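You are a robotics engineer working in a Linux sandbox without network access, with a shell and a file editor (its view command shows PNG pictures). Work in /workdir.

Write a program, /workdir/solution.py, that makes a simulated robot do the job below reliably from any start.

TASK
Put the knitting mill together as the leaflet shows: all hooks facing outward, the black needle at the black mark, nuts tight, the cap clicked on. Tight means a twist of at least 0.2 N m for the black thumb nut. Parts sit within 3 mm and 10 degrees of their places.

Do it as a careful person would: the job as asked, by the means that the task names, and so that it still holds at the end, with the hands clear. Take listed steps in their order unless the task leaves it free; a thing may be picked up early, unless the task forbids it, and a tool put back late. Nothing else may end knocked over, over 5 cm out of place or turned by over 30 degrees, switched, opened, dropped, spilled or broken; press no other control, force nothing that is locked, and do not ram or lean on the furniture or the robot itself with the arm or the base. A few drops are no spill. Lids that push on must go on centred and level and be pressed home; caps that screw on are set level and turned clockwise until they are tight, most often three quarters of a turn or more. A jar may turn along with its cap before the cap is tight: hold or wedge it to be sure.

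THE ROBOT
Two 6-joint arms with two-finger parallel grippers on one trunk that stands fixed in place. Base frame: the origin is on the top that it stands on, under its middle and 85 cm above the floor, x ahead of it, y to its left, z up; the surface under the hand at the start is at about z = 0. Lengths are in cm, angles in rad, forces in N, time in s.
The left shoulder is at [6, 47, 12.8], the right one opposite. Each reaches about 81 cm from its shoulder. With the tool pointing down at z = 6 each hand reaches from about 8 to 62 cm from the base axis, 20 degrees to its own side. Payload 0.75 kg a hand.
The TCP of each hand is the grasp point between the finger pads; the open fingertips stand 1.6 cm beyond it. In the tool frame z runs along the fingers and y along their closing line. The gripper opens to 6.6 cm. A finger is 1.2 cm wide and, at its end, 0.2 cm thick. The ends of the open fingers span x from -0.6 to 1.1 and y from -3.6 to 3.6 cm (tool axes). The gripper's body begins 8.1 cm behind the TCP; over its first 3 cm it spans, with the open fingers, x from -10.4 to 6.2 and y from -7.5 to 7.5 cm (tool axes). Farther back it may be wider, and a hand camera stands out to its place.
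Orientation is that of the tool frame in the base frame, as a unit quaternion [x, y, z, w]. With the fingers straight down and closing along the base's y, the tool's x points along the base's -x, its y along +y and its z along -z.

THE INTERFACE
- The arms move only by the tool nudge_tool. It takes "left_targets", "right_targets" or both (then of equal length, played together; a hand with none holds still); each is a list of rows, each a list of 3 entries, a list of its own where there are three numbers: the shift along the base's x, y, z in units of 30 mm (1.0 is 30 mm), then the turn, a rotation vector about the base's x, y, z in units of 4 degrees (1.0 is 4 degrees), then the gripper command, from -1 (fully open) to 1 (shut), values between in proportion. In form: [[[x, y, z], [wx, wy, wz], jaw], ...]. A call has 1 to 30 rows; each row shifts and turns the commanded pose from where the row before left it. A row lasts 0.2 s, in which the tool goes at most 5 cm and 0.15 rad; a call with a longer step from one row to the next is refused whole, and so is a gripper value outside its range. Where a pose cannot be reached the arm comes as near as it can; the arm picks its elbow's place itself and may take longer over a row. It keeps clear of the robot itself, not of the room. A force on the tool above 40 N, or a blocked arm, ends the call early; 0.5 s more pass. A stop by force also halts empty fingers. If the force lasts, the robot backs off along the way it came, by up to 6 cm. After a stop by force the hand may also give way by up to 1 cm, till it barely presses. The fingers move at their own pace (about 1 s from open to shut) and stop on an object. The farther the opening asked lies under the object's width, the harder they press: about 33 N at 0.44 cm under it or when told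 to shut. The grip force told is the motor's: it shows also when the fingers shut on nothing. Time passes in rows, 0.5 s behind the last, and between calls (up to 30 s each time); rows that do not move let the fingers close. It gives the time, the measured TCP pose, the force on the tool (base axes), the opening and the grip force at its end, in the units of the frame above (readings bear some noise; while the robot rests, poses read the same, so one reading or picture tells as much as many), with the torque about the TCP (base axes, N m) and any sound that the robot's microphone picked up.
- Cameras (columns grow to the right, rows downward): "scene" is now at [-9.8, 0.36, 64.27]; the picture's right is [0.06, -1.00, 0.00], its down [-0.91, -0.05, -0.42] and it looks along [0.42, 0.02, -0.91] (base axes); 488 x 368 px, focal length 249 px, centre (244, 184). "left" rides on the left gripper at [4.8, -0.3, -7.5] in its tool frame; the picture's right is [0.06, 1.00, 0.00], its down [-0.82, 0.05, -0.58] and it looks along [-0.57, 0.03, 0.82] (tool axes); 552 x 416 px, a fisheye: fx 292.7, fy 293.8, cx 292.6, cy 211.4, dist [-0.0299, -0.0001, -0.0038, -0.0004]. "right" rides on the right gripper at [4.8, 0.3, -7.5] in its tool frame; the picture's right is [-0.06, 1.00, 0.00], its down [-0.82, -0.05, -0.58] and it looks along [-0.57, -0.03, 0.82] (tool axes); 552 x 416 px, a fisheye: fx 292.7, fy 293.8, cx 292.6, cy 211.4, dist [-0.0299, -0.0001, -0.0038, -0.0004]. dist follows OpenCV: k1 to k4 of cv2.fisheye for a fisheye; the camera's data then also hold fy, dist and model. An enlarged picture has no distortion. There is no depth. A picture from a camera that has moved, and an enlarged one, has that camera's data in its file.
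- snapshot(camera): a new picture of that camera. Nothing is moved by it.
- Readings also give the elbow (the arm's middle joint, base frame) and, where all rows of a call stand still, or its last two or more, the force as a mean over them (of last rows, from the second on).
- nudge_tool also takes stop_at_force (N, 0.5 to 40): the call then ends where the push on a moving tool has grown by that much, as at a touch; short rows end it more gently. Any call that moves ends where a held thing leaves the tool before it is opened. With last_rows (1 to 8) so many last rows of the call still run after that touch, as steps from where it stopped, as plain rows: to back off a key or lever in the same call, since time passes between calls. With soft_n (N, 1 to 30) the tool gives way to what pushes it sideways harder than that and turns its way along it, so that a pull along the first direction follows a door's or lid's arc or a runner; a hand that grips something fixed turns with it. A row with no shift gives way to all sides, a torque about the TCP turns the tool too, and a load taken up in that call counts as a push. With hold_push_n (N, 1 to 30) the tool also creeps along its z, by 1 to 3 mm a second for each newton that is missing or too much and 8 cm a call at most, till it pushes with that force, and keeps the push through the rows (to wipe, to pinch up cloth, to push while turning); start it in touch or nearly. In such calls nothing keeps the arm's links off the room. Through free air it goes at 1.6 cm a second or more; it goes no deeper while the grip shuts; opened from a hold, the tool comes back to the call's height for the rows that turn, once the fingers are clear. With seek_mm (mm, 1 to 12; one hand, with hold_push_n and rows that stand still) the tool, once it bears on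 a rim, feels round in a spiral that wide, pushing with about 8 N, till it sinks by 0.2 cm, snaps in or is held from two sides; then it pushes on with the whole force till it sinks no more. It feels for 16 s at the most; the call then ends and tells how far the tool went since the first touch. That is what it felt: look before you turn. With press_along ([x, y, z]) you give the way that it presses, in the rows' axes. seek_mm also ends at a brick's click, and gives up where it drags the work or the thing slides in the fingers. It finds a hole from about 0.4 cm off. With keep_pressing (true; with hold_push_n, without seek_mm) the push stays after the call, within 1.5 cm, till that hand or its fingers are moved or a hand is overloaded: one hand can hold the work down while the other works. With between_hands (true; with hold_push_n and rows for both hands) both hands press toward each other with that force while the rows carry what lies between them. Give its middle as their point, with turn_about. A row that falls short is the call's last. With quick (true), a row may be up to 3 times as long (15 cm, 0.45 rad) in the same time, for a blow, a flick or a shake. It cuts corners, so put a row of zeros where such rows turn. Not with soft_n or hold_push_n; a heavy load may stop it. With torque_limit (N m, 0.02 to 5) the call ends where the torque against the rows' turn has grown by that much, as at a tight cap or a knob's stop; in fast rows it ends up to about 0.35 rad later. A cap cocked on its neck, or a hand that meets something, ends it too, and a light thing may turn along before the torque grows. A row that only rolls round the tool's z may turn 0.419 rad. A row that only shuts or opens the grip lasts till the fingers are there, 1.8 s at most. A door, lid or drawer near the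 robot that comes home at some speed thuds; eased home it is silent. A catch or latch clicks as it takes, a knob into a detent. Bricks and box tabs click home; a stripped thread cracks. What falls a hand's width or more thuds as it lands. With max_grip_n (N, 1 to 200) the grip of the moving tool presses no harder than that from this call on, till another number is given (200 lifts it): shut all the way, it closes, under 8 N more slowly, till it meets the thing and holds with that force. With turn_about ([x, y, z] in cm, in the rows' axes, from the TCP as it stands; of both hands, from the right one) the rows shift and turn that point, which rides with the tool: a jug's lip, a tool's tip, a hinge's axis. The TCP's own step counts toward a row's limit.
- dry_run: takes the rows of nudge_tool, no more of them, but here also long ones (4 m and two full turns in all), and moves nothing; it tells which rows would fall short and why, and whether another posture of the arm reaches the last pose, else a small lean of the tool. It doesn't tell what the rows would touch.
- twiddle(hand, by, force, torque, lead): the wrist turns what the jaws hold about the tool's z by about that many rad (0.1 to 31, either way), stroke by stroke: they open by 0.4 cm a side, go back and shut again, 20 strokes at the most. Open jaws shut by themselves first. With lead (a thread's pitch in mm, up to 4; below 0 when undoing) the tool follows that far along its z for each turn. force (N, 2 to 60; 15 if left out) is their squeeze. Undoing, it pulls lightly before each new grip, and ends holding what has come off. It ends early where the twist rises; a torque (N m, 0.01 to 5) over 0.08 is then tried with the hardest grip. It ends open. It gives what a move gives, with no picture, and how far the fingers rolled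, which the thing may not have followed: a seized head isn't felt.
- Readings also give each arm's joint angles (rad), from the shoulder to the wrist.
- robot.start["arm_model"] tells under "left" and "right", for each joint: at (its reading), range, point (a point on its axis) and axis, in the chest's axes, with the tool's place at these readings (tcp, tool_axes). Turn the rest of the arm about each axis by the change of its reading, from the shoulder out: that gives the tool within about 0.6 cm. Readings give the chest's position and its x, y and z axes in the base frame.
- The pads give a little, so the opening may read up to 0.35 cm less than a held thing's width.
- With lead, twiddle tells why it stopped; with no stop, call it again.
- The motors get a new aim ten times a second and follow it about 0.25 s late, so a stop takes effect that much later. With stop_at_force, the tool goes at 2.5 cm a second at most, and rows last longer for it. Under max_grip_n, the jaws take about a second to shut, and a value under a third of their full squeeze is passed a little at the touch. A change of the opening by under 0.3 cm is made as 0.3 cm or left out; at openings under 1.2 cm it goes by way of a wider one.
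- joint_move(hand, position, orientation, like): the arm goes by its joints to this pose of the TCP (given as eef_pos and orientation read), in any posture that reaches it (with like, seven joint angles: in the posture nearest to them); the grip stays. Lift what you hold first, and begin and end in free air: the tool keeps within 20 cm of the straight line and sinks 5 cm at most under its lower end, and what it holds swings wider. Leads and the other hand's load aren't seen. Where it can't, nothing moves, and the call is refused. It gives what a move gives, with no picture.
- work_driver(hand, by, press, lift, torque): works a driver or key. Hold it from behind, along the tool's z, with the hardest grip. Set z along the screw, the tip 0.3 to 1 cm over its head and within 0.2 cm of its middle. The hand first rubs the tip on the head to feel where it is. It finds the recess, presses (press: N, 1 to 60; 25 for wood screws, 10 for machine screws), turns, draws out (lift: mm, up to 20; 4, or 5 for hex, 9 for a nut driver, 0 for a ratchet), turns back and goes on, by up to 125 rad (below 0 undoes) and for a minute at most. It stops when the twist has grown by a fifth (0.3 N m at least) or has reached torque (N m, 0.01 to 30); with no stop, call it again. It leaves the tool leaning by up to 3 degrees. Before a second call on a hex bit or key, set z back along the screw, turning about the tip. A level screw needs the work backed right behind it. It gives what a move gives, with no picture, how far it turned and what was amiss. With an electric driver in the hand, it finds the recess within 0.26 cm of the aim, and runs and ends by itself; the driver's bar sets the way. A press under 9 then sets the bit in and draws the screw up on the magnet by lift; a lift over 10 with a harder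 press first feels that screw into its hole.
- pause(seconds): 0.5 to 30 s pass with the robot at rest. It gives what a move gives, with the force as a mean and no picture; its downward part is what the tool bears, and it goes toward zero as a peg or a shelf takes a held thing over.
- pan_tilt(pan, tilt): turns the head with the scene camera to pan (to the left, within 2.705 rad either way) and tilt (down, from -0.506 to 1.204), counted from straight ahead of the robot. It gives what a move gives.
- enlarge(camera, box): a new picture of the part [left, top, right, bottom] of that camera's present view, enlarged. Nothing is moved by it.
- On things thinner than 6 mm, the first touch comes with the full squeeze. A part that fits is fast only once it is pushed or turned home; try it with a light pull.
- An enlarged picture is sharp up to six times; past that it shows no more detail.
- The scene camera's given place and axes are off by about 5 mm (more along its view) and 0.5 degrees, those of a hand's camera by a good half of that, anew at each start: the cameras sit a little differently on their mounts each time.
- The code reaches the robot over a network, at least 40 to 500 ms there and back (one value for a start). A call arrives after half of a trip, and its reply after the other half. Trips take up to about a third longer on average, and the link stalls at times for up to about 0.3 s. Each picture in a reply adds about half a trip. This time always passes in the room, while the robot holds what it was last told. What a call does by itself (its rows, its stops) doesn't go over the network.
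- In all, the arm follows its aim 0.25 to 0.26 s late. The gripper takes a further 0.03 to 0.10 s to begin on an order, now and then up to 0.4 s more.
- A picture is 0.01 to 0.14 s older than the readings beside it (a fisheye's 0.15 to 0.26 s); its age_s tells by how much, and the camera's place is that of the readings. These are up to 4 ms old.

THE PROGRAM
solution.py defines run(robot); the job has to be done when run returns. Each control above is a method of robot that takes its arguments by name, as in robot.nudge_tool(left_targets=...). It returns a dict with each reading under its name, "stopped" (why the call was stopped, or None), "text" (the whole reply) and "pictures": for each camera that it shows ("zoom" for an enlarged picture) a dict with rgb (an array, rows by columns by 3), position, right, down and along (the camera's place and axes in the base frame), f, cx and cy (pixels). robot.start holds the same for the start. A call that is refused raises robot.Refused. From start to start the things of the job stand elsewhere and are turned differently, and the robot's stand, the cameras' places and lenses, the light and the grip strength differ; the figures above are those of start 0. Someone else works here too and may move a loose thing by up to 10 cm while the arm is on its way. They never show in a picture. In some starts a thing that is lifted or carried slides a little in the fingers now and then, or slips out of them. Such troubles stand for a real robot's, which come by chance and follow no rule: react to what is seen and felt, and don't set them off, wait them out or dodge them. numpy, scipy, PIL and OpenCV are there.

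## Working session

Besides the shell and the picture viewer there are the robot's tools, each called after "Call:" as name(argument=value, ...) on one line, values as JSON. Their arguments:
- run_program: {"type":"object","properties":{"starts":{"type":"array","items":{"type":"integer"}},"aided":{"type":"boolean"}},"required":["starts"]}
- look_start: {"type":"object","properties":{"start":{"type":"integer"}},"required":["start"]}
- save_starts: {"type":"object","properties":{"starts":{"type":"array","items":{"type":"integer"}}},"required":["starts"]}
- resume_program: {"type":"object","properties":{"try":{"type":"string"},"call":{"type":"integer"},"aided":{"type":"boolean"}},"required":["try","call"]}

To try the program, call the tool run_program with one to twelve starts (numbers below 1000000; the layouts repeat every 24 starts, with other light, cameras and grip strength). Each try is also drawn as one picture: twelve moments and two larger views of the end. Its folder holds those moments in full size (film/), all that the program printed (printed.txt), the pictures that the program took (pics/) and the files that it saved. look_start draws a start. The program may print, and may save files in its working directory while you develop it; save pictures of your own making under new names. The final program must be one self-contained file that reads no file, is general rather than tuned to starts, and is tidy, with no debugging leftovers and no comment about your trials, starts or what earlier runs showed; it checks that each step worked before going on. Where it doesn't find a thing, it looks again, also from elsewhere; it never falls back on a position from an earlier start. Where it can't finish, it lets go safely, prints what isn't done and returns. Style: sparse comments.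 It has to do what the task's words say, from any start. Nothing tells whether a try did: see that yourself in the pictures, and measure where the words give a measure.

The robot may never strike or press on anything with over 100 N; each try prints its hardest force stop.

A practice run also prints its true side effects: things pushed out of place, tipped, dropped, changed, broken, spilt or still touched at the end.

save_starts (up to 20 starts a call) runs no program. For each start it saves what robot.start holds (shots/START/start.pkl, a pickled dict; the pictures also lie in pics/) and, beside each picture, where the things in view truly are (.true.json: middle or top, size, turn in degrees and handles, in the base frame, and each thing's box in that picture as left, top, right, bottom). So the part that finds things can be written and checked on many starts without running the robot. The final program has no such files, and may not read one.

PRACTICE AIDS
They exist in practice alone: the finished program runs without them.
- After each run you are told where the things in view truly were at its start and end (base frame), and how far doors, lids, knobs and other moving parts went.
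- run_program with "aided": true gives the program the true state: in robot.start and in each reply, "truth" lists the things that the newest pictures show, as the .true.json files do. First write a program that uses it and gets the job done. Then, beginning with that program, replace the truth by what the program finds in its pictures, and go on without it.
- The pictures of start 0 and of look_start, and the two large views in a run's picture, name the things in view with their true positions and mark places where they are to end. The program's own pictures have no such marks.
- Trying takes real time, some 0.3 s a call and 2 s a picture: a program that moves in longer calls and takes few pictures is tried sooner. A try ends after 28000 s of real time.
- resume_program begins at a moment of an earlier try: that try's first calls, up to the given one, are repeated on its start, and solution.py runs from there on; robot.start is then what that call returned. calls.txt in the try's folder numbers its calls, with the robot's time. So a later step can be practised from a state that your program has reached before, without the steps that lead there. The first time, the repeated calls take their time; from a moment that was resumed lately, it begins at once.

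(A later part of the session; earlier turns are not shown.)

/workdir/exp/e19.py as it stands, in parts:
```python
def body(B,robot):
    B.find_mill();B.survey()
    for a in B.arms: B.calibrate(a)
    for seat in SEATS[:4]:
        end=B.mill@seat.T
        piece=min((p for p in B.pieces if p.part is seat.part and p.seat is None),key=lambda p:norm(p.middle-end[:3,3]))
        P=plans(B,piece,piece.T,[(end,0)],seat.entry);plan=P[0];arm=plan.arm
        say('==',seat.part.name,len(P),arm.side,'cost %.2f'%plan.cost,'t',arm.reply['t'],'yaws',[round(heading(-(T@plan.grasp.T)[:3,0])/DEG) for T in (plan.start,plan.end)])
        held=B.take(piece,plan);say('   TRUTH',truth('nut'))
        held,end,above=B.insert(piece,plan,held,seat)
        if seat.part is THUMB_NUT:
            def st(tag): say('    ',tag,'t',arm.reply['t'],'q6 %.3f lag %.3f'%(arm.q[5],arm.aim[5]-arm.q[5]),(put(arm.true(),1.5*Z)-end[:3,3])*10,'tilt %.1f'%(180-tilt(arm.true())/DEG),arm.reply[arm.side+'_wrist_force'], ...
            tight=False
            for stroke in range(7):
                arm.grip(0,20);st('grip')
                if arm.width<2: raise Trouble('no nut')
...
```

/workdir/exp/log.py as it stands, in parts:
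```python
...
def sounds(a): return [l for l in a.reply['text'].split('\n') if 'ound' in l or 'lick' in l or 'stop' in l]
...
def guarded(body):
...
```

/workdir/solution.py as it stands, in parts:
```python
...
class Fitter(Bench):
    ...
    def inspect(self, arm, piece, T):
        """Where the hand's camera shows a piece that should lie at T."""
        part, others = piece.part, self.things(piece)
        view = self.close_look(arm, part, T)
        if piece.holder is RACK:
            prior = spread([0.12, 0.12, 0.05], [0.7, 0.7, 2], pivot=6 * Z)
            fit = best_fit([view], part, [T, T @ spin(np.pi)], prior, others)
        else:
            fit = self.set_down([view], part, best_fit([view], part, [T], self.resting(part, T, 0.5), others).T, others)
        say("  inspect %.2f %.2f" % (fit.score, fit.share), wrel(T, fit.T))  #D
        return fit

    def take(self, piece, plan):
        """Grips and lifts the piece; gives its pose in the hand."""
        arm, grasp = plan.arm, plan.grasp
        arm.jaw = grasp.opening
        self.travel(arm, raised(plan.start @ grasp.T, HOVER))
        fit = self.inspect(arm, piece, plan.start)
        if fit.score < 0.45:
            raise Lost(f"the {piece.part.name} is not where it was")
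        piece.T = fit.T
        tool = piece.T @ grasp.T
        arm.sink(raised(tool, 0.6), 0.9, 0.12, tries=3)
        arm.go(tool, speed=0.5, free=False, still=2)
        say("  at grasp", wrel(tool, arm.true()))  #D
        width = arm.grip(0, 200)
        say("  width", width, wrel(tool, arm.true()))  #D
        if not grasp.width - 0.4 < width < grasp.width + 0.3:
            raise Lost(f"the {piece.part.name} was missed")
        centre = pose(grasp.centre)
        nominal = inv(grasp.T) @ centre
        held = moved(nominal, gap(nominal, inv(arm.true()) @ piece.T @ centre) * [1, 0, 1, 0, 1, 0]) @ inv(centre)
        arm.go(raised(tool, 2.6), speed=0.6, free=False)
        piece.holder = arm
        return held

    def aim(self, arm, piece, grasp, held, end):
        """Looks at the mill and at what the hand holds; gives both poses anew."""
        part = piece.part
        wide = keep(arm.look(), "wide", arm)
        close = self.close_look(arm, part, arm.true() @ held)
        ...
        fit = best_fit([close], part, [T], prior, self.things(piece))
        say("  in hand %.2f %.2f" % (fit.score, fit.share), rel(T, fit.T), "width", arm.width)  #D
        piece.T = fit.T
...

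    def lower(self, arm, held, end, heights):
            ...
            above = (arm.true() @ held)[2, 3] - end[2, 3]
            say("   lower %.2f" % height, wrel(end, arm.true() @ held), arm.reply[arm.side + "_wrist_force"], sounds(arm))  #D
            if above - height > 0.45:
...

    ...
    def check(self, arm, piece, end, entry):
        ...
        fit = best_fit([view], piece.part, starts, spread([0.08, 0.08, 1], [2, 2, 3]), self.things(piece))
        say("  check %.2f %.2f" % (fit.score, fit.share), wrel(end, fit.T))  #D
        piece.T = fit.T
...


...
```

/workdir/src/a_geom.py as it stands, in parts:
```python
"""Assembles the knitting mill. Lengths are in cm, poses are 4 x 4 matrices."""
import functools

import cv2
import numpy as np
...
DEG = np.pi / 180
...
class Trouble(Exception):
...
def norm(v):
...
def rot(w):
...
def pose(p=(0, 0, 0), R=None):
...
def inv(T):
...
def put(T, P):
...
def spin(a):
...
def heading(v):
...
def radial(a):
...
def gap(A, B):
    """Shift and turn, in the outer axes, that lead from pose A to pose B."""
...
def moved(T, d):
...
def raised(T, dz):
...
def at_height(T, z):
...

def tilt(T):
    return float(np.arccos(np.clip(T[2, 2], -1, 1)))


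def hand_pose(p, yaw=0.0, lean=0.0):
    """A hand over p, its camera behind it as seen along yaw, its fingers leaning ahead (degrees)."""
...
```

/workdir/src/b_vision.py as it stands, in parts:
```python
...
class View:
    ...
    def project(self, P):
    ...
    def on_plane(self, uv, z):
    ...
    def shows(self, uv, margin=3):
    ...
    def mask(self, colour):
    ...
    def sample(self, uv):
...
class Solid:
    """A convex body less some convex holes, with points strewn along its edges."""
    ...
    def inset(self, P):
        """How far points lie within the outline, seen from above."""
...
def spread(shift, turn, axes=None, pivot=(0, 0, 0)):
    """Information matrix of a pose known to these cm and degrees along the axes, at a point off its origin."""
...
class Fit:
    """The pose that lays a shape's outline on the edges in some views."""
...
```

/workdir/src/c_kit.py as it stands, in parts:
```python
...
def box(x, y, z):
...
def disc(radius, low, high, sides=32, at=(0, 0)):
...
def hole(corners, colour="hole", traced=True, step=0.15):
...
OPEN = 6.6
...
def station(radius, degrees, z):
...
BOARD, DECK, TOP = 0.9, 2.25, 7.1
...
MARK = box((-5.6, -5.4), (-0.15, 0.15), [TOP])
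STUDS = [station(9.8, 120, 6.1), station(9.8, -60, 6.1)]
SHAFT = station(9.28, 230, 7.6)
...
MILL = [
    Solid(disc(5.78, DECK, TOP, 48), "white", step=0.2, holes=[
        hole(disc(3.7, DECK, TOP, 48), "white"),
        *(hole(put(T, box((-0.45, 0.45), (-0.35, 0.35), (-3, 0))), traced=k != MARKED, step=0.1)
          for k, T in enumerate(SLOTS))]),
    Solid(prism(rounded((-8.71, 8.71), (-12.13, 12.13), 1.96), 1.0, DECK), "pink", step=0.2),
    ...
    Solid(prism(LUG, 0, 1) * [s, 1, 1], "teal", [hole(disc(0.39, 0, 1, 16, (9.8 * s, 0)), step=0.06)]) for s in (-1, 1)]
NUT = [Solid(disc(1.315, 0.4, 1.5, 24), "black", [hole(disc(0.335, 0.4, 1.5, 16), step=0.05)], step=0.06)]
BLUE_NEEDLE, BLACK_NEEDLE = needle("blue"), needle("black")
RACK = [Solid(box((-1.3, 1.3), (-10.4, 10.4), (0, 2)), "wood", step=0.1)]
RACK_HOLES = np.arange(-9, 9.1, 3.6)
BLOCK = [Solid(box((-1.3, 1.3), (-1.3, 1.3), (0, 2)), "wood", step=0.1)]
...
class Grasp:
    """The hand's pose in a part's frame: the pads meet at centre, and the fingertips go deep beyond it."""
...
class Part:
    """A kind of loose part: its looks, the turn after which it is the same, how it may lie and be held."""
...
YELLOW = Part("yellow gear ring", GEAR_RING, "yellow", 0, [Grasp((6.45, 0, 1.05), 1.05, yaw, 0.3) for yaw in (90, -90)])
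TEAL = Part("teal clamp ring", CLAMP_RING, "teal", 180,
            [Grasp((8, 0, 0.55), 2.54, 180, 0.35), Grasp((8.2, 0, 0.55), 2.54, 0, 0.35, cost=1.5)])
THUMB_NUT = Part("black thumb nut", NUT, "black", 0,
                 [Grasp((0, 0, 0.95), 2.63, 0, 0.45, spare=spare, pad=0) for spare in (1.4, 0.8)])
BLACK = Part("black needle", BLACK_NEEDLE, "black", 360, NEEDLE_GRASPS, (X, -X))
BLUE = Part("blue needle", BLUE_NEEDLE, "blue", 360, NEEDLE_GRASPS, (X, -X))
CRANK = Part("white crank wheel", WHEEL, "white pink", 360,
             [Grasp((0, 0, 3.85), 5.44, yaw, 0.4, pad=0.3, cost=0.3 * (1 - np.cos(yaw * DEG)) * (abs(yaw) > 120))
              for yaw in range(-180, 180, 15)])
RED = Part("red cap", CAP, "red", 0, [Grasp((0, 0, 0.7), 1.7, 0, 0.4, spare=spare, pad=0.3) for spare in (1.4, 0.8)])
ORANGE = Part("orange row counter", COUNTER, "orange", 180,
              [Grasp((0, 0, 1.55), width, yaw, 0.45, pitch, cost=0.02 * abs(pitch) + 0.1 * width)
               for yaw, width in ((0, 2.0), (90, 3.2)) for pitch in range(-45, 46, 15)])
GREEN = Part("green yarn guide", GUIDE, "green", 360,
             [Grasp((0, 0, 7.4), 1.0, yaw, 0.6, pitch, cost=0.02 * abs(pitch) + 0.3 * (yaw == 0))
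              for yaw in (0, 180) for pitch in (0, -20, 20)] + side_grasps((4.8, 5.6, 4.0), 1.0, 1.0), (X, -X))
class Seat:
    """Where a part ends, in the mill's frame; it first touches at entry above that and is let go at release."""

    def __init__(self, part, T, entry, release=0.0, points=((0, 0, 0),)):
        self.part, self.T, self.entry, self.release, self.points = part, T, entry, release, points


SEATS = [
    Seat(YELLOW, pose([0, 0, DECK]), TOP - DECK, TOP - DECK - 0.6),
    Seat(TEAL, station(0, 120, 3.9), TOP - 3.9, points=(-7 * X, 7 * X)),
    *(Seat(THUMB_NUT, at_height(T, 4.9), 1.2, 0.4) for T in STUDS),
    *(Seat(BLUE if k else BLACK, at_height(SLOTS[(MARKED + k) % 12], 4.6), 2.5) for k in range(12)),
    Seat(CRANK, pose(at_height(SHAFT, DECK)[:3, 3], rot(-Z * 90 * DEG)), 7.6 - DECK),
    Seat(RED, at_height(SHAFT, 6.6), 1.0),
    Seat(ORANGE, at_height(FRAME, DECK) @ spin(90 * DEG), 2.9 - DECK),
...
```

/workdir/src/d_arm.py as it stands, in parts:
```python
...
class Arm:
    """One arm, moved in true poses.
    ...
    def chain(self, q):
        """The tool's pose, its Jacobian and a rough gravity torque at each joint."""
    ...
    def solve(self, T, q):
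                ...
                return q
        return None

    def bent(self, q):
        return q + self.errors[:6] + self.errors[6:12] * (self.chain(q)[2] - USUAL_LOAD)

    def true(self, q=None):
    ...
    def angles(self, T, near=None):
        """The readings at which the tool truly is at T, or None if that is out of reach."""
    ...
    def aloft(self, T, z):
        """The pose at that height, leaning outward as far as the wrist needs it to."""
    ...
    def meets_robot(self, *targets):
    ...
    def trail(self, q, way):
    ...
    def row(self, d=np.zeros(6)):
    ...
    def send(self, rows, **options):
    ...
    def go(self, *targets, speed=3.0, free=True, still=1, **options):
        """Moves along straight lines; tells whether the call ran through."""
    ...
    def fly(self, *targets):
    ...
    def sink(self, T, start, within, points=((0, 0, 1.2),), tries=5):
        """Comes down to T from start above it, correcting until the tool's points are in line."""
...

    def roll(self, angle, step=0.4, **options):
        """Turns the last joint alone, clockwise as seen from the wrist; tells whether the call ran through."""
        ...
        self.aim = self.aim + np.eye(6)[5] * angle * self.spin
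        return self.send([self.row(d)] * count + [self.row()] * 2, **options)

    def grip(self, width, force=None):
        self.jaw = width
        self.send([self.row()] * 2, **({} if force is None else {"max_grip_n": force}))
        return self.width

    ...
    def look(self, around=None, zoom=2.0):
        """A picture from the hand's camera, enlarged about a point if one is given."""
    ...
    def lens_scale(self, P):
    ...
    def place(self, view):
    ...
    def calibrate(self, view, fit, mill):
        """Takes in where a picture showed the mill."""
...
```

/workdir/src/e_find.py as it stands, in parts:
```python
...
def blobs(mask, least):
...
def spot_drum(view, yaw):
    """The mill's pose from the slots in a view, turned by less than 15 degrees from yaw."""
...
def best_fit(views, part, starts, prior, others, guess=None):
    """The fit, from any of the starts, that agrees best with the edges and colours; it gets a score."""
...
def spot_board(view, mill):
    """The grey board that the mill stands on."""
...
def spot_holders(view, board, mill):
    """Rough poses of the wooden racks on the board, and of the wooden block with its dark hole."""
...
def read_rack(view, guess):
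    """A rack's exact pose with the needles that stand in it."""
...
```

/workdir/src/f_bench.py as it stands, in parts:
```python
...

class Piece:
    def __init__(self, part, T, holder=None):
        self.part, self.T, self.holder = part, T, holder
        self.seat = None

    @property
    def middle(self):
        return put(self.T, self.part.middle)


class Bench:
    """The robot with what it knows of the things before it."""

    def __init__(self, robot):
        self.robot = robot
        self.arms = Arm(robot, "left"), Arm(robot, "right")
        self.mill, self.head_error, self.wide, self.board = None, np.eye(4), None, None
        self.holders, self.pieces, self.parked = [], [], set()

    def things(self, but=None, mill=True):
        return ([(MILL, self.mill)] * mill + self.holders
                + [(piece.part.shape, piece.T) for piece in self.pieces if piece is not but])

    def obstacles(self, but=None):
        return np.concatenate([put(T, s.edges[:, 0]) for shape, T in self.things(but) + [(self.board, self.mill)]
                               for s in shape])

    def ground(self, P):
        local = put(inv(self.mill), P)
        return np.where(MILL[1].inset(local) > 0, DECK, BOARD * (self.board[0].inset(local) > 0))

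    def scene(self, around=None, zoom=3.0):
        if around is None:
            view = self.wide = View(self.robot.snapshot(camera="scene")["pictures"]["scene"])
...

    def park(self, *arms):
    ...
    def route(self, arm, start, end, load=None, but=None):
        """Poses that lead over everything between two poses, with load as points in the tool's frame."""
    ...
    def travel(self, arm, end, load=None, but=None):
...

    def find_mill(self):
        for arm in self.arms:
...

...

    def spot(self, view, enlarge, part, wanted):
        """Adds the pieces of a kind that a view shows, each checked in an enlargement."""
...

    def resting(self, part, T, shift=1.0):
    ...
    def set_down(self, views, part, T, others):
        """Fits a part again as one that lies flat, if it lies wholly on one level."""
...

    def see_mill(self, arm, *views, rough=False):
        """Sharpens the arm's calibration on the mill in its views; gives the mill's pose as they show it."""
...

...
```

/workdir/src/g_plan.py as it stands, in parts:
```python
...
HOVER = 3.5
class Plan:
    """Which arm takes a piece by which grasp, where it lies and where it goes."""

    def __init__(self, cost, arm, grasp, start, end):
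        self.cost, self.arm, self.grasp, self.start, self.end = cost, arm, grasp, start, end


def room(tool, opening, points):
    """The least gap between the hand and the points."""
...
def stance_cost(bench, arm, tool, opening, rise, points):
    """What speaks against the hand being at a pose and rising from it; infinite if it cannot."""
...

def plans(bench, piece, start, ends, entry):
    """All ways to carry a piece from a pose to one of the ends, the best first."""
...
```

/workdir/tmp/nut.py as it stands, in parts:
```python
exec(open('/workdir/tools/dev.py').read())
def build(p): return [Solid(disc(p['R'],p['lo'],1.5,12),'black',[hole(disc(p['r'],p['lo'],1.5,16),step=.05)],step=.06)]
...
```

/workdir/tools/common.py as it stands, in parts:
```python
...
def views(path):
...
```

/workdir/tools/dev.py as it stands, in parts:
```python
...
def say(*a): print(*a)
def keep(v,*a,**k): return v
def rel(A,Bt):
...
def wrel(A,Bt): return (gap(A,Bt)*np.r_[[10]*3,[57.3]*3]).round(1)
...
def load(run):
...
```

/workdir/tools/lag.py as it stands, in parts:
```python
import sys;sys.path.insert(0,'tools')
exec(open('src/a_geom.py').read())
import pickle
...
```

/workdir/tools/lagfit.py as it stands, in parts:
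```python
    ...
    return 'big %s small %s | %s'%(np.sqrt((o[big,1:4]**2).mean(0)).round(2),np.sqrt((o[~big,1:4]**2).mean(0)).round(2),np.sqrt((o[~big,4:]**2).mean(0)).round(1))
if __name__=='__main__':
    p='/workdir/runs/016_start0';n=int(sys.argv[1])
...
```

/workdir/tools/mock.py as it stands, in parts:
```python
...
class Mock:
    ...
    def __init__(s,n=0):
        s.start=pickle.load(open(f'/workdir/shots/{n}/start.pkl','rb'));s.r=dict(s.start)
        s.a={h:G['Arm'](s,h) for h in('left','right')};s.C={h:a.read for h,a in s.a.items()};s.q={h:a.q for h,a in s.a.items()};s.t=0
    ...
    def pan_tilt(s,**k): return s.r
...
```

View /workdir/tmp/m.png

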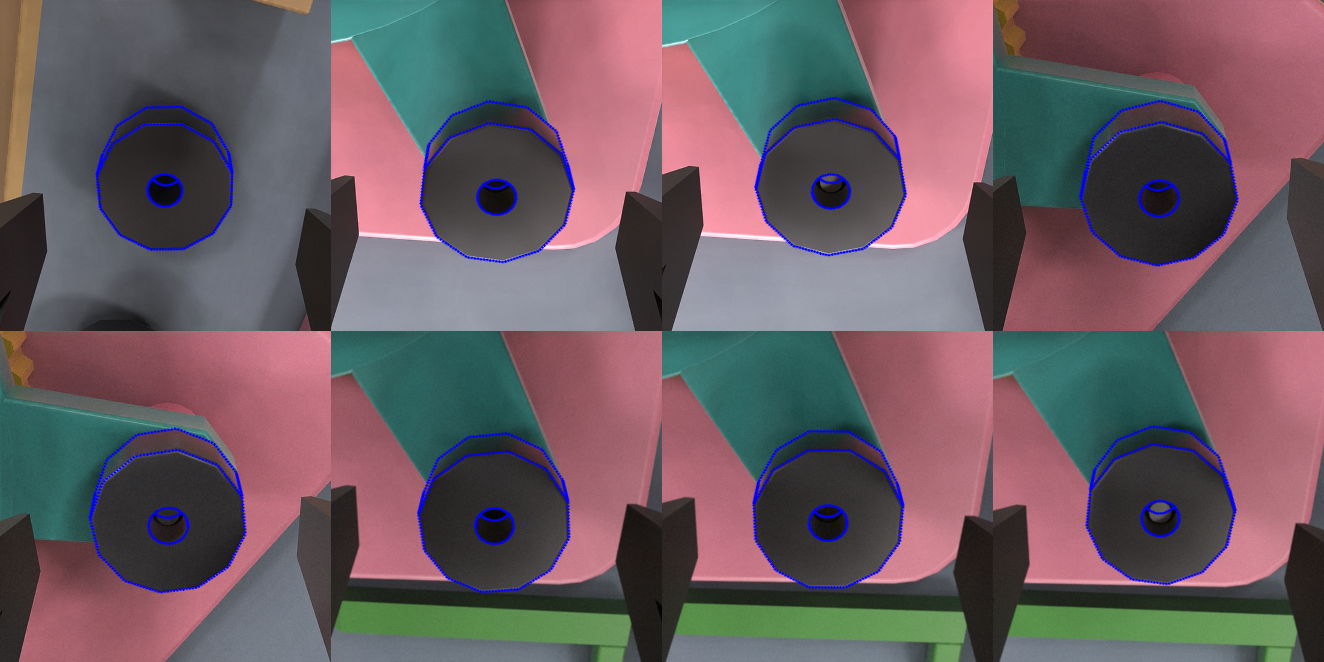

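```bash
cd /workdir && python3 - <<'E'
p='src/c_kit.py';s=open(p).read()
s=s.replace('''NUT = [Solid(disc(1.315, 0.4, 1.5, 24), "black", [hole(disc(0.335, 0.4, 1.5, 16), step=0.05)], step=0.06)]''',
'''NUT = [Solid(disc(1.335, 0.2, 1.25, 12), "black", [hole(disc(0.34, 0.3, 1.25, 16), step=0.05)], step=0.06),
       Solid(disc(0.6, 0, 0.2, 8), "black", traced=False)]''')
s=s.replace('''THUMB_NUT = Part("black thumb nut", NUT, "black", 0,
                 [Grasp((0, 0, 0.95), 2.63, 0, 0.45, spare=spare, pad=0) for spare in (1.4, 0.8)])''',
'''THUMB_NUT = Part("black thumb nut", NUT, "black", 30,
                 [Grasp((0, 0, 0.9), 2.6, 15, 0.4, spare=spare, pad=0) for spare in (1.4, 0.8)])''')
s=s.replace('''    def __init__(self, part, T, entry, release=0.0, points=((0, 0, 0),)):
        self.part, self.T, self.entry, self.release, self.points = part, T, entry, release, points
''','''    def __init__(self, part, T, entry, release=0.0, points=((0, 0, 0),), cost=0.0):
        self.part, self.T, self.entry, self.release, self.points, self.cost = part, T, entry, release, points, cost
''')
s=s.replace("STUDS = [station(9.8, 120, 6.1), station(9.8, -60, 6.1)]","STUDS = [station(9.8, -60, 6.1), station(9.8, 120, 6.1)]")
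s=s.replace("Seat(THUMB_NUT, at_height(T, 4.9), 1.2, 0.4)","Seat(THUMB_NUT, at_height(T, 4.9), 1.2, 0.8)")
s=s.replace("Seat(RED, at_height(SHAFT, 6.6), 1.0)","Seat(RED, at_height(SHAFT, 6.6), 1.0, 0.3)")
open(p,'w').write(s)

p='src/d_arm.py';s=open(p).read()
s=s.replace('''    def roll(self''','''    def ease(self):
        """Takes the command back to where friction alone holds the arm."""
        self.aim = self.q + self.trail(self.q, np.zeros(6)) @ self.lag
        T = self.chain(self.aim)[0]
        d, self.command = gap(self.command, T), T
        self.send([self.row(d / 2)] * 2)

    def roll(self''')
s=s.replace('''        return self.send([self.row(d)] * count + [self.row()] * 2, **options)''','''        return self.send([self.row(d)] * count, **options)''')
s=s.replace('''        self.send([self.row()] * 2, **({} if force is None else {"max_grip_n": force}))''','''        self.send([self.row()], **({} if force is None else {"max_grip_n": force}))''')
open(p,'w').write(s)

p='src/f_bench.py';s=open(p).read()
a=s.index("class Piece:");b=s.index("    def scene(")
s=s[:a]+'''class Piece:
    """A part on the bench; its holder is a rack, the mill or an arm."""

    def __init__(self, part, T, holder=None):
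        self.part, self.T, self.holder = part, T, holder
        self.seat = None

    @property
    def middle(self):
        return put(self.T, self.part.middle)


class Bench:
    """The robot with what it knows of the things before it."""

    def __init__(self, robot):
        self.robot = robot
        self.arms = Arm(robot, "left"), Arm(robot, "right")
        self.mill, self.head_error, self.wide, self.board = None, np.eye(4), None, None
        self.holders, self.pieces, self.parked = [], [], set()

    def things(self, but=None, mill=True):
        return ([(MILL, self.mill)] * mill + self.holders
                + [(piece.part.shape, piece.T) for piece in self.pieces if piece is not but])

    def obstacles(self, but=None):
        return np.concatenate([put(T, s.edges[:, 0]) for shape, T in self.things(but) + [self.board] for s in shape])

    def ground(self, P):
        (board,), T = self.board
        return np.where(MILL[1].inset(put(inv(self.mill), P)) > 0, DECK, BOARD * (board.inset(put(inv(T), P)) > 0))

'''+s[b:]
a=s.index("    def find_mill(");b=s.index("    def spot(")
s=s[:a]+'''    def bases(self):
        """Rough poses of the pink base in a new picture from the head."""
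        wide = self.scene()
        for blob in blobs(ndimage.binary_closing(wide.mask("pink") > 0.5, iterations=2), 300)[:3]:
            (x, y), sides, angle = cv2.minAreaRect(wide.on_plane(blob, DECK)[:, :2].astype(np.float32))
            if 14 < min(sides) < 22 and 20 < max(sides) < 30:
                yield pose([x, y, 0], rot(Z * (angle + 90 * (sides[0] > sides[1])) * DEG))

    def find_mill(self):
        for arm in self.arms:
            up = arm.aloft(arm.true(), min(arm.true()[2, 3] + 7, 39))
            arm.fly(up, arm.aloft(hand_pose([33, 30 * arm.sign, 0]), min(up[2, 3], 37)))
            self.park(arm)
        for pan, down in ((0, 1.15), (0, 0.95), (0.6, 1.1), (-0.6, 1.1)):
            self.robot.pan_tilt(pan=pan, tilt=down)
            for base in self.bases():
                view = self.scene(put(base, 4 * Z), 3.2)
                guess = spot_drum(view, heading(base[:3, 0]))
                if guess is None:
                    continue
                guess = min((guess, guess @ spin(np.pi)), key=lambda T: view.sample(view.project(put(T, MARK))[None]).mean())
                fit = Fit([view], MILL, guess, spread(1.5, 0.7), reaches=(6, 4, 2.5, 2))
                if fit.share > 0.3:
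                    self.mill = level(fit.T)
                    self.head_error = self.mill @ inv(fit.T)
                    self.wide.T = self.head_error @ self.wide.T
                    return
        raise Trouble("the mill's base is not to be seen")

    def track_mill(self):
        """Follows the mill, with all that sits on it, if it has shifted."""
        self.park(*self.arms)
        riders, back = [piece for piece in self.pieces if piece.holder is MILL], inv(self.mill)
        for base in [self.mill, *self.bases()]:
            base = base @ spin(np.pi * (base[:3, 0] @ self.mill[:3, 0] < 0))
            fit = Fit([self.scene(put(base, 4 * Z), 3.2)], MILL, base, spread([0.5, 0.5, 0.01], [0.02, 0.02, 2]),
                      [(piece.part.shape, base @ back @ piece.T) for piece in riders], (9, 6, 4, 2.5, 2))
            say("  track %.2f" % fit.share, rel(self.mill, fit.T))  #D
            if fit.share > 0.3:
                self.mill = level(fit.T)
                for piece in riders:
                    piece.T = self.mill @ back @ piece.T
                return
        raise Trouble("the mill's base is not to be seen")

    def missing(self, part):
        return sum(seat.part is part for seat in SEATS) - sum(piece.part is part for piece in self.pieces)

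    def survey(self):
        """Notes the board, its holders and every loose part that the head's camera shows."""
        self.board = spot_board(self.wide, self.mill), self.mill
        racks, block = spot_holders(self.wide, self.board[0], self.mill)
        self.holders = [(BLOCK, block)] * (block is not None)
        self.pieces = [piece for piece in self.pieces if piece.holder is MILL]
        for guess in racks:
            fit, needles = read_rack(self.scene(put(guess, 3 * Z), 4), guess)
            say("  rack %.2f" % fit.share, fit.T[:2, 3], "".join(p.name[2] for p, _ in needles))  #D
            if fit.share > 0.12:
                self.holders.append((RACK, fit.T))
                self.pieces += [Piece(part, T, RACK) for part, T in needles]
        for part in (YELLOW, TEAL, CRANK, RED, ORANGE, GREEN, THUMB_NUT, BLACK, BLUE):
            if self.missing(part) > 0:
                self.spot(self.wide, self.scene, part, self.missing(part))
        for p in self.pieces: p.holder is None and say(p.part.name, rel(self.mill @ pose([-24, 0, 0]), p.T))  #D

    def search(self, part):
        """Looks for a part more closely, and then from the hands."""
        self.park(*self.arms)
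        for x, y in itertools.product((24, 4, 42), (0, 22, -22, 42, -42)):
            if self.spot(self.scene([x, y, BOARD], 3.5), self.scene, part, 1):
                return True
        for arm, (x, y, yaw) in itertools.product(self.arms, ((26, 20, -90), (18, 6, -45), (36, 6, -135), (12, 22, -90))):
            self.travel(arm, hand_pose([x, y * arm.sign, 19], yaw * arm.sign))
            if self.spot(arm.look(), arm.look, part, 1):
                return True
        return False

'''+s[b:]
s=s.replace('''    def see_mill(self, arm, *views, rough=False):''','''    def see_mill(self, arm, *views, rough=False, learn=True):''')
s=s.replace('''            return None
        before = views[0].T''','''            return None
        if not learn:
            return fit.T
        before = views[0].T''')
open(p,'w').write(s)

p='src/a_geom.py';s=open(p).read()
s=s.replace("import functools\n","import functools\nimport itertools\n")
s=s.replace('''def tilt(T):''','''def level(T):
    return pose([*T[:2, 3], 0], rot(Z * heading(T[:3, 0])))


def tilt(T):''')
open(p,'w').write(s)

p='src/g_plan.py';s=open(p).read()
s=s.replace('''    def __init__(self, cost, arm, grasp, start, end):
        self.cost, self.arm, self.grasp, self.start, self.end = cost, arm, grasp, start, end
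''','''    def __init__(self, cost, arm, piece, grasp, start, seat, turn):
        self.cost, self.arm, self.piece, self.grasp = cost, arm, piece, grasp
        self.start, self.seat, self.turn = start, seat, turn
''')
a=s.index("def plans(")
s=s[:a]+'''def plans(bench, piece, start, seats):
    """All ways to carry a piece from a pose to one of the seats, the best first."""
    part, points, found = piece.part, bench.obstacles(piece), []
    own = np.concatenate([s.edges[:, 0] for s in part.shape])
    near = {seat: points[np.linalg.norm(points - put(T, part.middle), axis=1) < 24]
            for seat, T in [(None, start)] + [(seat, bench.mill @ seat.T) for seat in seats]}
    for grasp, arm in itertools.product(part.grasps, bench.arms):
        if abs((start @ grasp.T)[2, 1]) > 0.35 or room(grasp.T, grasp.width + 0.3, own) < -0.05:
            continue
        picks = sorted(((stance_cost(bench, arm, start @ turn @ grasp.T, grasp.opening, HOVER, near[None]), start @ turn)
                        for turn in part.turns), key=lambda pick: pick[0])
        if picks[0][0] == np.inf:
            continue
        places = [(seat.cost + stance_cost(bench, arm, bench.mill @ seat.T @ turn @ grasp.T, grasp.width + 0.7,
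                                           seat.entry + 2, near[seat]), seat, turn)
                  for seat in seats for turn in part.turns]
        more, seat, turn = min(places, key=lambda place: place[0])
        found += [Plan(grasp.cost + cost + more, arm, piece, grasp, T, seat, turn)
                  for cost, T in picks[:3] if cost + more < np.inf]
    return sorted(found, key=lambda plan: plan.cost)


def stands(bench, piece):
    """Where a long part can be stood up for a new grip."""
    if piece.part is GREEN and piece.holder is not MILL:
        return [Seat(GREEN, SEATS[-1].T @ spin(a * DEG), SEATS[-1].entry, cost=2) for a in (90, 180, 270)]
    if piece.part not in (BLUE, BLACK) or piece.holder is RACK:
        return []
    holes = [T @ pose([0, y, 0]) for shape, T in bench.holders if shape is RACK for y in RACK_HOLES]
    return [Seat(piece.part, inv(bench.mill) @ T @ spin(a), 2.0, cost=2) for T in holes for a in (0, np.pi)
            if all(norm(other.T[:3, 3] - T[:3, 3]) > 1 for other in bench.pieces)]


def free_spots(bench, piece, seat):
    """Places on the board where a piece can be laid so that a second grip gets it to its seat."""
    points = bench.obstacles(piece)
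    points = points[points[:, 2] > BOARD + 0.1, :2]
    rest = max(piece.part.rests, key=lambda rest: rest[2, :3] @ piece.T[2, :3])
    rest = moved(rest, -put(rest, piece.part.middle) * [1, 1, 0])
    spots = []
    for side in (1, -1):
        grid = [np.array([x, side * y, 0]) for x in range(18, 30, 2) for y in range(18, 30, 2)]
        at = max(grid, key=lambda p: np.linalg.norm(points - p[:2], axis=1).min())
        for yaw in range(0, piece.part.period or 1, 45):
            T = pose(at, rot(Z * yaw * DEG)) @ rest
            onward = plans(bench, piece, T, [seat] + stands(bench, piece))
            spots += [Seat(piece.part, inv(bench.mill) @ T, 0.0, 0.1, cost=3 + plan.cost) for plan in onward[:1]]
    return spots
'''
open(p,'w').write(s)
E
cat > src/h_work.py <<'E'
# ---------------------------------------------------------------- the work

TWIST = 0.32  # N m, beyond the joint's own friction
NUDGES = [(0, 0), (0, 0), *(0.13 * radial(a * DEG)[:2] for a in (0, 180, 90, 270))]


class Fitter(Bench):

    def __init__(self, robot):
        super().__init__(robot)
        self.done, self.plan, self.held = [], None, None

    def choose(self, seat):
        """The plan for a seat: straight there if possible, else by way of a stand or a free spot."""
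        def loose():
            return sorted((p for p in self.pieces if p.part is seat.part and p.seat is None), key=lambda p: p.middle[1])

        if not loose() and not self.search(seat.part):
            raise Trouble(f"no {seat.part.name} is to be seen")
        found = []
        for places, limit in ((lambda p: [seat], 2), (lambda p: stands(self, p), 6),
                              (lambda p: free_spots(self, p, seat), np.inf)):
            for piece in loose():
                seats = places(piece)
                found = sorted(found + (plans(self, piece, piece.T, seats) if seats else []), key=lambda plan: plan.cost)
                while found and found[0].cost < limit:
                    plan = found.pop(0)
                    tool = plan.start @ plan.grasp.T
                    if tool[0, 3] > 16 or not plan.arm.meets_robot(*self.route(plan.arm, plan.arm.true(), tool)):
                        return plan
                    say("  meets robot")  #D
        raise Trouble(f"no grip is found for the {seat.part.name}")

    def close_look(self, arm, part, T):
        middle = put(T, part.middle)
        zoom = 165 / part.radius / arm.lens_scale(middle)
        view = arm.look(middle if zoom > 1.3 else None, min(max(zoom, 3 * (part in (BLUE, BLACK))), 4))
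        keep(view, part.name, arm, T0=T)  #D
        return view

    def inspect(self, arm, piece, T):
        """Where the hand's camera shows a piece that should lie at T."""
        part, others = piece.part, self.things(piece)
        view = self.close_look(arm, part, T)
        if piece.holder is not None:
            prior = spread([0.12, 0.12, 0.05], [0.7, 0.7, 2], pivot=6 * Z)
            fit = best_fit([view], part, [T, T @ spin(np.pi)], prior, others)
        else:
            fit = self.set_down([view], part, best_fit([view], part, [T], self.resting(part, T, 0.5), others).T, others)
        say("  inspect %.2f %.2f" % (fit.score, fit.share), wrel(T, fit.T))  #D
        if fit.score < 0.45:
            raise Trouble(f"the {part.name} is not where it was")
        return fit.T

    def take(self, plan):
        """Grips and lifts the piece; tells whether it lay as planned."""
        arm, piece, grasp = plan.arm, plan.piece, plan.grasp
        arm.jaw = grasp.opening
        self.travel(arm, raised(plan.start @ grasp.T, HOVER))
        piece.T = self.inspect(arm, piece, plan.start)
        off = gap(plan.start, piece.T)
        if norm(off[:2]) > 0.8 or norm(off[3:]) > 20 * DEG:
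            return False
        tool = piece.T @ grasp.T
        arm.sink(raised(tool, 0.6), 0.9, 0.12, tries=3)
        arm.go(tool, speed=0.5, free=False, still=2)
        say("  at grasp", wrel(tool, arm.true()))  #D
        if arm.true()[2, 3] > tool[2, 3] + 0.35:
            raise Trouble(f"the fingers did not get round the {piece.part.name}")
        width = arm.grip(0, 200)
        say("  width", width, wrel(tool, arm.true()))  #D
        if not grasp.width - 0.4 < width < grasp.width + 0.3:
            raise Trouble(f"the {piece.part.name} was missed")
        centre = pose(grasp.centre)
        nominal = inv(grasp.T) @ centre
        self.held = moved(nominal, gap(nominal, inv(arm.true()) @ piece.T @ centre) * [1, 0, 1, 0, 1, 0]) @ inv(centre)
        piece.holder, self.plan = arm, plan
        arm.go(raised(tool, 2.6), speed=0.6, free=False)
        self.still_held()
        return True

    def still_held(self):
        if self.plan.arm.width < self.plan.grasp.width - 0.45:
            raise Trouble(f"the {self.plan.piece.part.name} slipped from the fingers")

    def aim(self, plan):
        """Looks at the mill and at what the hand holds; gives the pose that the piece is to get."""
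        arm, piece, part = plan.arm, plan.piece, plan.piece.part
        self.still_held()
        wide = arm.look()
        keep(wide, "wide", arm)  #D
        close = self.close_look(arm, part, arm.true() @ self.held)
        piece.T = arm.true() @ self.held
        mill = self.see_mill(arm, wide, close)
        if mill is None and plan.seat in SEATS:
            raise Trouble("the mill is not where it was")
        T = arm.true() @ self.held
        prior = spread([0.12, 0.05, 0.12], [2, 3, 2], arm.true(), T[:3, :3] @ plan.grasp.centre)
        fit = best_fit([close], part, [T], prior, self.things(piece))
        say("  in hand %.2f %.2f" % (fit.score, fit.share), rel(T, fit.T), "width", arm.width)  #D
        piece.T, self.held = fit.T, inv(arm.true()) @ fit.T
        return (mill if plan.seat.T[2, 3] > BOARD + 1 and mill is not None else self.mill) @ plan.seat.T @ plan.turn

    def lower(self, arm, held, end, heights):
        """Goes down by stages until something bears the load; gives its height over the end."""
        for height in heights:
            arm.go(raised(end, height) @ inv(held), speed=0.5, free=False, still=2)
            above = (arm.true() @ held)[2, 3] - end[2, 3]
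            say("   lower %.2f" % height, wrel(end, arm.true() @ held), arm.reply[arm.side + "_wrist_force"], sounds(arm))  #D
            if above - height > 0.45:
                break
        return above

    def insert(self, plan):
        arm, seat, part = plan.arm, plan.seat, plan.piece.part
        self.travel(arm, raised(self.mill @ seat.T @ plan.turn, seat.entry + 1.3) @ inv(self.held),
                    put(self.held, part.corners), plan.piece)
        end = self.aim(plan)
        arm.sink(raised(end, seat.entry + 0.6) @ inv(self.held), 0.3, 0.1, put(self.held, seat.points), 2)
        heights = [*np.arange(seat.entry - 0.25, seat.release, -0.9), seat.release, seat.release - 0.3]
        for nudge in NUDGES:
            end = moved(self.aim(plan), nudge)
            arm.sink(raised(end, seat.entry + 0.2) @ inv(self.held), 0.2, 0.06, put(self.held, seat.points))
            above = self.lower(arm, self.held, end, heights)
            if part is THUMB_NUT:
                arm.roll(1.5, 0.2)
                above = (arm.true() @ self.held)[2, 3] - end[2, 3]
                say("   started %.2f" % above)  #D
            if above < max(seat.release + 0.25, seat.entry - 0.35 if part is RED else 0):
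                return end
            if part is THUMB_NUT:
                arm.roll(-1.7, 0.2)
            arm.go(raised(end, seat.entry + 0.8) @ inv(self.held), speed=0.6, free=False, still=2)
        raise Trouble(f"the {part.name} does not go in")

    def let_go(self, arm, width):
        tool = arm.true()
        arm.ease()
        arm.grip(min(OPEN, width + 0.75))
        arm.go(tool @ pose(-HOVER * Z), speed=1.0, free=False, still=2)

    def press(self, arm, tool, depth):
        """Pushes down toward a pose and on by stages, up to depth beyond it; tells whether something clicked."""
        for beyond in np.arange(0, depth + 0.01, 0.3):
            ran = arm.go(raised(tool, -beyond), speed=0.3, free=False, still=2)
            say("   press %.1f" % beyond, wrel(tool, arm.true()), arm.reply[arm.side + "_wrist_force"], sounds(arm))  #D
            if "click" in arm.reply["text"] or not ran:
                break
        return "click" in arm.reply["text"]

    def carry(self, plan):
        arm, piece, seat = plan.arm, plan.piece, plan.seat
        end = self.insert(plan)
        clicked = piece.part is RED and self.press(arm, end @ inv(self.held), 1.5)
        piece.T, self.plan = end, None
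        piece.holder = MILL if seat.T[2, 3] > BOARD + 1 else RACK if seat.entry else None
        piece.seat = seat if seat in SEATS else None
        self.let_go(arm, plan.grasp.width)
        return clicked

    def check(self, arm, piece):
        """How the piece sits: its pose over its seat."""
        seat = piece.seat
        end = min((self.mill @ seat.T @ turn for turn in piece.part.turns), key=lambda T: norm(gap(T, piece.T)))
        view = self.close_look(arm, piece.part, end)
        starts = [raised(end, z) @ spin(a * DEG) for z in np.arange(0, seat.entry + 0.3, 0.5)
                  for a in ((-10, 0, 10) if piece.part is THUMB_NUT else (0,))]
        turn = 15 if piece.part is THUMB_NUT else 3
        fit = best_fit([view], piece.part, starts, spread([0.06, 0.06, 1], [2, 2, turn]), self.things(piece))
        say("  check %.2f %.2f" % (fit.score, fit.share), wrel(end, fit.T))  #D
        if fit.score < 0.4:
            self.pieces.remove(piece)
            raise Trouble(f"the {piece.part.name} is not on its seat")
        piece.T = fit.T
        return gap(end, fit.T)

    def tighten(self, arm, piece):
        """Runs a nut down its stud stroke by stroke, until the twist rises."""
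        def rewind():
            arm.grip(4.1)
            arm.roll(-2.8 - arm.q[5] * arm.spin)

        def upright(p):
            return hand_pose(p, heading(-arm.true()[:3, 0]) / DEG)

        arm.jaw = 4.1
        self.travel(arm, upright(put(self.mill @ piece.seat.T, 4 * Z)), but=piece) if arm in self.parked else None
        for _ in range(9):
            rewind()
            wide = arm.look()
            keep(wide, "wide", arm)  #D
            mill = self.see_mill(arm, wide, learn=False)
            if mill is None or norm(gap(mill, self.mill)[:3]) > 0.6:
                raise Trouble("the mill has shifted")
            left = self.check(arm, piece)[2] - mill[2, 3]
            tool = upright(put(mill @ piece.seat.T, (2.1 + max(0, left - 0.2)) * Z))
            arm.sink(tool, 0.4, 0.07, tries=3)
            arm.ease()
            strokes = int(np.clip((left - 0.12) / 0.09, 0, 4))
            for stroke in range(max(strokes, 1)):
                if stroke:
                    rewind()
                if arm.grip(0, 20 if strokes else 200) < 2.3:
                    raise Trouble("the nut was missed")
                self.st(arm, "grip", tool)  #D
                ran = arm.roll(2.85 - arm.q[5] * arm.spin, 0.4 if strokes else 0.1, torque_limit=0.2)
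                self.st(arm, "roll", tool)  #D
                if not ran:
                    arm.grip(0, 200)
                    for k in range(25):  #D
                        arm.roll(0.015)  #D
                        self.st(arm, "fine", tool)  #D
                        if abs(arm.reply[arm.side + "_torque"][2]) > 0.45: break  #D
                    self.let_go(arm, 3.3)
                    self.see_mill(arm, arm.look(), learn=False)
                    self.check(arm, piece)
                    return
                if norm(gap(tool, arm.true())[:3]) > 0.25:
                    break
        raise Trouble("the nut does not get tight")

    def st(self, arm, tag, tool):  #D
        say("    ", tag, "t", arm.reply["t"], "q6 %.3f lag %.3f" % (arm.q[5], arm.aim[5] - arm.q[5]), wrel(tool, arm.true())[:3], arm.reply[arm.side + "_wrist_force"], arm.reply[arm.side + "_torque"], arm.width, sounds(arm))  #D

    def work_on(self, seat):
        """One go at a seat; tells whether its part is now home."""
        piece = next((p for p in self.pieces if p.seat is seat), None)
        arm = self.arms[int(seat.T[1, 3] < 0)]
        if piece is None:
            plan = self.choose(seat)
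            arm, piece = plan.arm, plan.piece
            say("==", SEATS.index(seat), seat.part.name, arm.side, "cost %.2f" % plan.cost, "t", self.robot.t, "call", self.robot.n, "staged" * (plan.seat is not seat), "yaw/lean", [(round(heading(-T[:3, 0]) / DEG), round(180 - tilt(T) / DEG)) for T in (plan.start @ plan.grasp.T, self.mill @ plan.seat.T @ plan.turn @ plan.grasp.T)])  #D
            if not self.take(plan):
                return False
            self.carry(plan)
            if plan.seat is not seat:
                return False
        if seat.part is THUMB_NUT:
            self.tighten(arm, piece)
            self.track_mill()
            return True
        self.check(arm, piece)
        return True

    def put_back(self):
        """Sets down what a hand still holds where it was taken, and opens the hands."""
        plan, self.plan = self.plan, None
        if plan is not None and plan.arm.width > plan.grasp.width - 0.45:
            arm, tool = plan.arm, plan.start @ plan.grasp.T
            self.travel(arm, raised(tool, HOVER), put(self.held, plan.piece.part.corners), plan.piece)
            arm.sink(raised(tool, 2.3), 0.5, 0.06)
            self.lower(arm, np.eye(4), tool, (1.7, 1.0, 0.4, 0))
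        for arm in self.arms:
            if arm not in self.parked:
                self.let_go(arm, arm.width)

    def assemble(self):
        self.find_mill()
        self.survey()
        for arm in self.arms:
            self.calibrate(arm)
        for seat in SEATS:
            for _ in range(4):
                try:
                    if self.work_on(seat):
                        self.done.append(seat)
                        break
                except Trouble as trouble:
                    say("!!", trouble, "t", self.robot.t, "call", self.robot.n, [sounds(a) for a in self.arms])  #D
                    self.put_back()
                    self.track_mill()
                    self.survey()
E
cat > exp/e20.py <<'E'
def body(B,robot):
    B.assemble()
    say('DONE',len(B.done),'t',robot.t,'calls',robot.n)
    B.park(*B.arms);B.scene();B.scene(B.mill[:3,3]+4*Z,4)
run=guarded(body)
E
cat > tmp/plan.py <<'E'
exec(open('/workdir/tools/dev.py').read())
import time
class R:
    t=n=0
    def dry_run(s,**k): return {'text':''}
def bench(n=0):
    rb=R();rb.start=pickle.load(open(f'/workdir/shots/{n}/start.pkl','rb'));B=Fitter(rb)
    B.mill=pose([24,0,0]);B.board=([Solid(box((-16.2,9.8),(-33.8,33.8),(0,BOARD)),'board',step=.3,traced=False)],B.mill)
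    B.holders=[(BLOCK,pose([30.35,15.8,.9])),(RACK,pose([11.3,23.2,.9])),(RACK,pose([11.3,-23.2,.9]))]
    for a in B.arms: a.q=a.angles(hand_pose([26,32*a.sign,26]))
    return B
def seat_upto(B,k):
    for s in SEATS[:k]:
        p=Piece(s.part,B.mill@s.T,MILL);p.seat=s;B.pieces.append(p)
def desc(B,plan,seat):
    return '%s %.2f %s %s'%(plan.arm.side[0],plan.cost,'direct' if plan.seat is seat else 'stand' if plan.seat.entry else 'LAY',[(round(heading(-T[:3, 0]) / DEG), round(180 - tilt(T) / DEG)) for T in (plan.start @ plan.grasp.T, B.mill @ plan.seat.T @ plan.turn @ plan.grasp.T)])
if __name__=='__main__':
    B=bench()
    for y in RACK_HOLES:
        for s in (1,-1): B.pieces.append(Piece(BLACK if abs(23.2*s+y-21.4)<.1 else BLUE,pose([11.3,23.2*s+y,.9])@spin(np.pi),RACK))
    for part,p,a in ((YELLOW,(26,27,.9),0),(TEAL,(24.8,-24,.9),-50),(THUMB_NUT,(11.2,4,.9),0),(THUMB_NUT,(11.2,9.2,.9),0),(CRANK,(10.9,-2.8,.9),-90),(RED,(11.1,-9.4,.9),0),(ORANGE,(1,24,0),30)): B.pieces.append(Piece(part,pose(p)@spin(a*DEG)))
    for seat in SEATS[:-1]:
        t=time.time();plan=B.choose(seat);print(seat.part.name,plan.piece.T[:2,3],desc(B,plan,seat),'%.1fs'%(time.time()-t))
        plan.piece.T=B.mill@seat.T;plan.piece.seat=seat;plan.piece.holder=MILL
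    for n in range(20):
        g=[t for f in glob.glob(f'/workdir/shots/{n}/pics/*.true.json') for t in json.load(open(f))['things'] if 'guide' in t['name']]
        if not g or g[0]['tilt']<45: print(n,g[:1]);continue
        g=g[0];out=[]
        for rest in GREEN.rests[1:]:
            T=spin(g['yaw']*DEG)@rest;T=moved(T,np.array(g['centre'])-put(T,GREEN.middle))
            B=bench();seat_upto(B,19);B.pieces.append(Piece(GREEN,T));t=time.time()
            try: out.append(desc(B,B.choose(SEATS[-1]),SEATS[-1])+' %.0fs'%(time.time()-t))
            except Trouble as e: out.append(str(e))
        print(n,g['centre'],g['yaw'],out)
E
./mk.sh exp/e20.py; time python3 tmp/plan.py
```

```text
yellow gear ring [26. 27.] l 1.72 direct [(-30, 0), (-10, 0)] 0.8s
teal clamp ring [ 24.8 -24. ] r 0.56 direct [(130, 0), (120, 0)] 0.1s
black thumb nut [11.2  4. ] r 0.54 direct [(75, 0), (45, 0)] 0.8s
black thumb nut [11.2  9.2] l 0.03 direct [(-75, 0), (-75, 0)] 0.6s
black needle [11.3 21.4] l 0.67 direct [(0, 0), (0, 0)] 0.3s
blue needle [ 11.3 -32.2] r 0.57 direct [(0, 0), (30, 0)] 0.3s
blue needle [ 11.3 -28.6] r 0.46 direct [(0, 0), (60, 0)] 0.4s
blue needle [ 11.3 -25. ] r 0.51 direct [(0, 0), (90, 0)] 0.4s
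blue needle [ 11.3 -21.4] r 0.66 direct [(0, 0), (120, 0)] 0.4s
blue needle [ 11.3 -17.8] r 0.83 direct [(0, 0), (150, 0)] 0.4s
blue needle [ 11.3 -14.2] r 1.00 direct [(0, 0), (180, 0)] 0.4s
blue needle [11.3 14.2] l 0.83 direct [(0, 0), (-150, 0)] 0.2s
blue needle [11.3 17.8] l 0.66 direct [(0, 0), (-120, 0)] 0.3s
blue needle [11.3 25. ] l 0.51 direct [(0, 0), (-90, 0)] 0.4s
blue needle [11.3 28.6] l 0.46 direct [(0, 0), (-60, 0)] 0.4s
blue needle [11.3 32.2] l 0.57 direct [(0, 0), (-30, 0)] 0.5s
white crank wheel [10.9 -2.8] r 0.36 direct [(30, 0), (30, 0)] 0.6s
red cap [11.1 -9.4] r 0.23 direct [(160, 0), (70, 0)] 0.7s
orange row counter [ 1. 24.] l 0.41 direct [(-150, 0), (-90, 0)] 0.7s
0 [19.4, 24.0, 1.5] -78.0 ['l 3.11 stand [(-168, 30), (-55, 60)] 3s', 'l 0.96 direct [(12, 30), (-55, 60)] 1s']
1 [36.3, 14.9, 1.2] -28.0 ['l 5.11 stand [(62, 30), (35, 60)] 1s', 'l 1.15 direct [(62, 30), (-55, 60)] 1s']
2 [28.4, 17.2, 1.5] 159.0 ['l 4.08 stand [(69, 40), (-145, 50)] 1s', 'l 7.67 stand [(69, 30), (35, 60)] 30s']
3 [40.2, 20.8, 0.6] 92.0 ['l 3.02 stand [(2, 30), (-55, 60)] 2s', 'l 1.83 direct [(2, 30), (125, 60)] 1s']
4 [21.2, 24.6, 1.5] 4.0 ['l 3.40 stand [(94, 40), (35, 50)] 2s', 'l 1.30 direct [(94, 30), (-55, 60)] 1s']
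5 [19.3, 14.8, 1.5] -91.0 ['l 3.15 stand [(179, 30), (-55, 60)] 3s', 'l 1.30 direct [(-1, 30), (-55, 60)] 1s']
6 [35.4, 23.9, 1.2] -68.0 ['l 4.37 stand [(22, 30), (35, 60)] 3s', 'l 0.94 direct [(22, 30), (-55, 60)] 1s']
7 [24.6, 15.3, 1.5] -111.0 ['l 3.27 stand [(159, 30), (-55, 60)] 3s', 'l 1.61 direct [(-21, 30), (-55, 60)] 1s']
8 [19.2, 17.4, 1.5] 124.0 ['l 3.09 stand [(34, 30), (-55, 60)] 3s', 'l 2.36 direct [(-146, 30), (-55, 60)] 3s']
9 [27.0, 20.9, 1.5] -62.0 ['l 3.59 stand [(28, 30), (35, 60)] 2s', 'l 1.01 direct [(28, 30), (-55, 60)] 1s']
10 [35.3, -7.6, 1.2] -14.0 ['no grip is found for the green yarn guide', 'no grip is found for the green yarn guide']
11 [39.1, 19.5, 0.6] 148.0 ['l 3.17 stand [(58, 30), (-55, 60)] 2s', 'l 1.90 direct [(58, 30), (125, 60)] 1s']
12 [{'name': 'green yarn guide', 'centre': [31.5, 15.8, 5.1], 'size': [3.2, 1.3, 8.5], 'yaw': 180.0, 'tilt': 2, 'foot_top_z': [0.8, 9.4], 'box': [199, 109, 206, 132]}]
13 [36.1, 24.4, 1.1] -69.0 ['l 3.70 stand [(21, 40), (35, 50)] 2s', 'l 0.93 direct [(21, 30), (-55, 60)] 1s']
14 [21.5, 22.9, 1.5] 38.0 ['l 5.21 stand [(-52, 20), (-145, 70)] 1s', 'l 3.96 stand [(128, 20), (-145, 70)] 2s']
15 [35.6, 24.7, 1.3] 113.0 ['l 2.95 stand [(23, 30), (-55, 60)] 3s', 'l 3.62 stand [(23, 30), (35, 60)] 2s']
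16 [36.8, 16.2, 1.2] -38.0 ['l 3.78 stand [(52, 30), (35, 60)] 2s', 'l 1.10 direct [(52, 30), (-55, 60)] 1s']
17 [22.9, 19.0, 1.5] 59.0 ['l 3.52 stand [(149, 30), (35, 60)] 2s', 'l 1.30 direct [(149, 30), (-55, 60)] 1s']
18 [35.6, 14.2, 0.8] -155.0 ['l 3.54 stand [(-65, 30), (35, 60)] 2s', 'l 0.97 direct [(-65, 30), (-55, 60)] 1s']
19 [21.9, 17.2, 1.5] 171.0 ['l 3.26 stand [(81, 30), (-55, 60)] 3s', 'l 4.92 LAY [(-99, 0), (-45, 0)] 30s']
real	3m6.380s
user	3m4.933s
sys	0m0.219s
```

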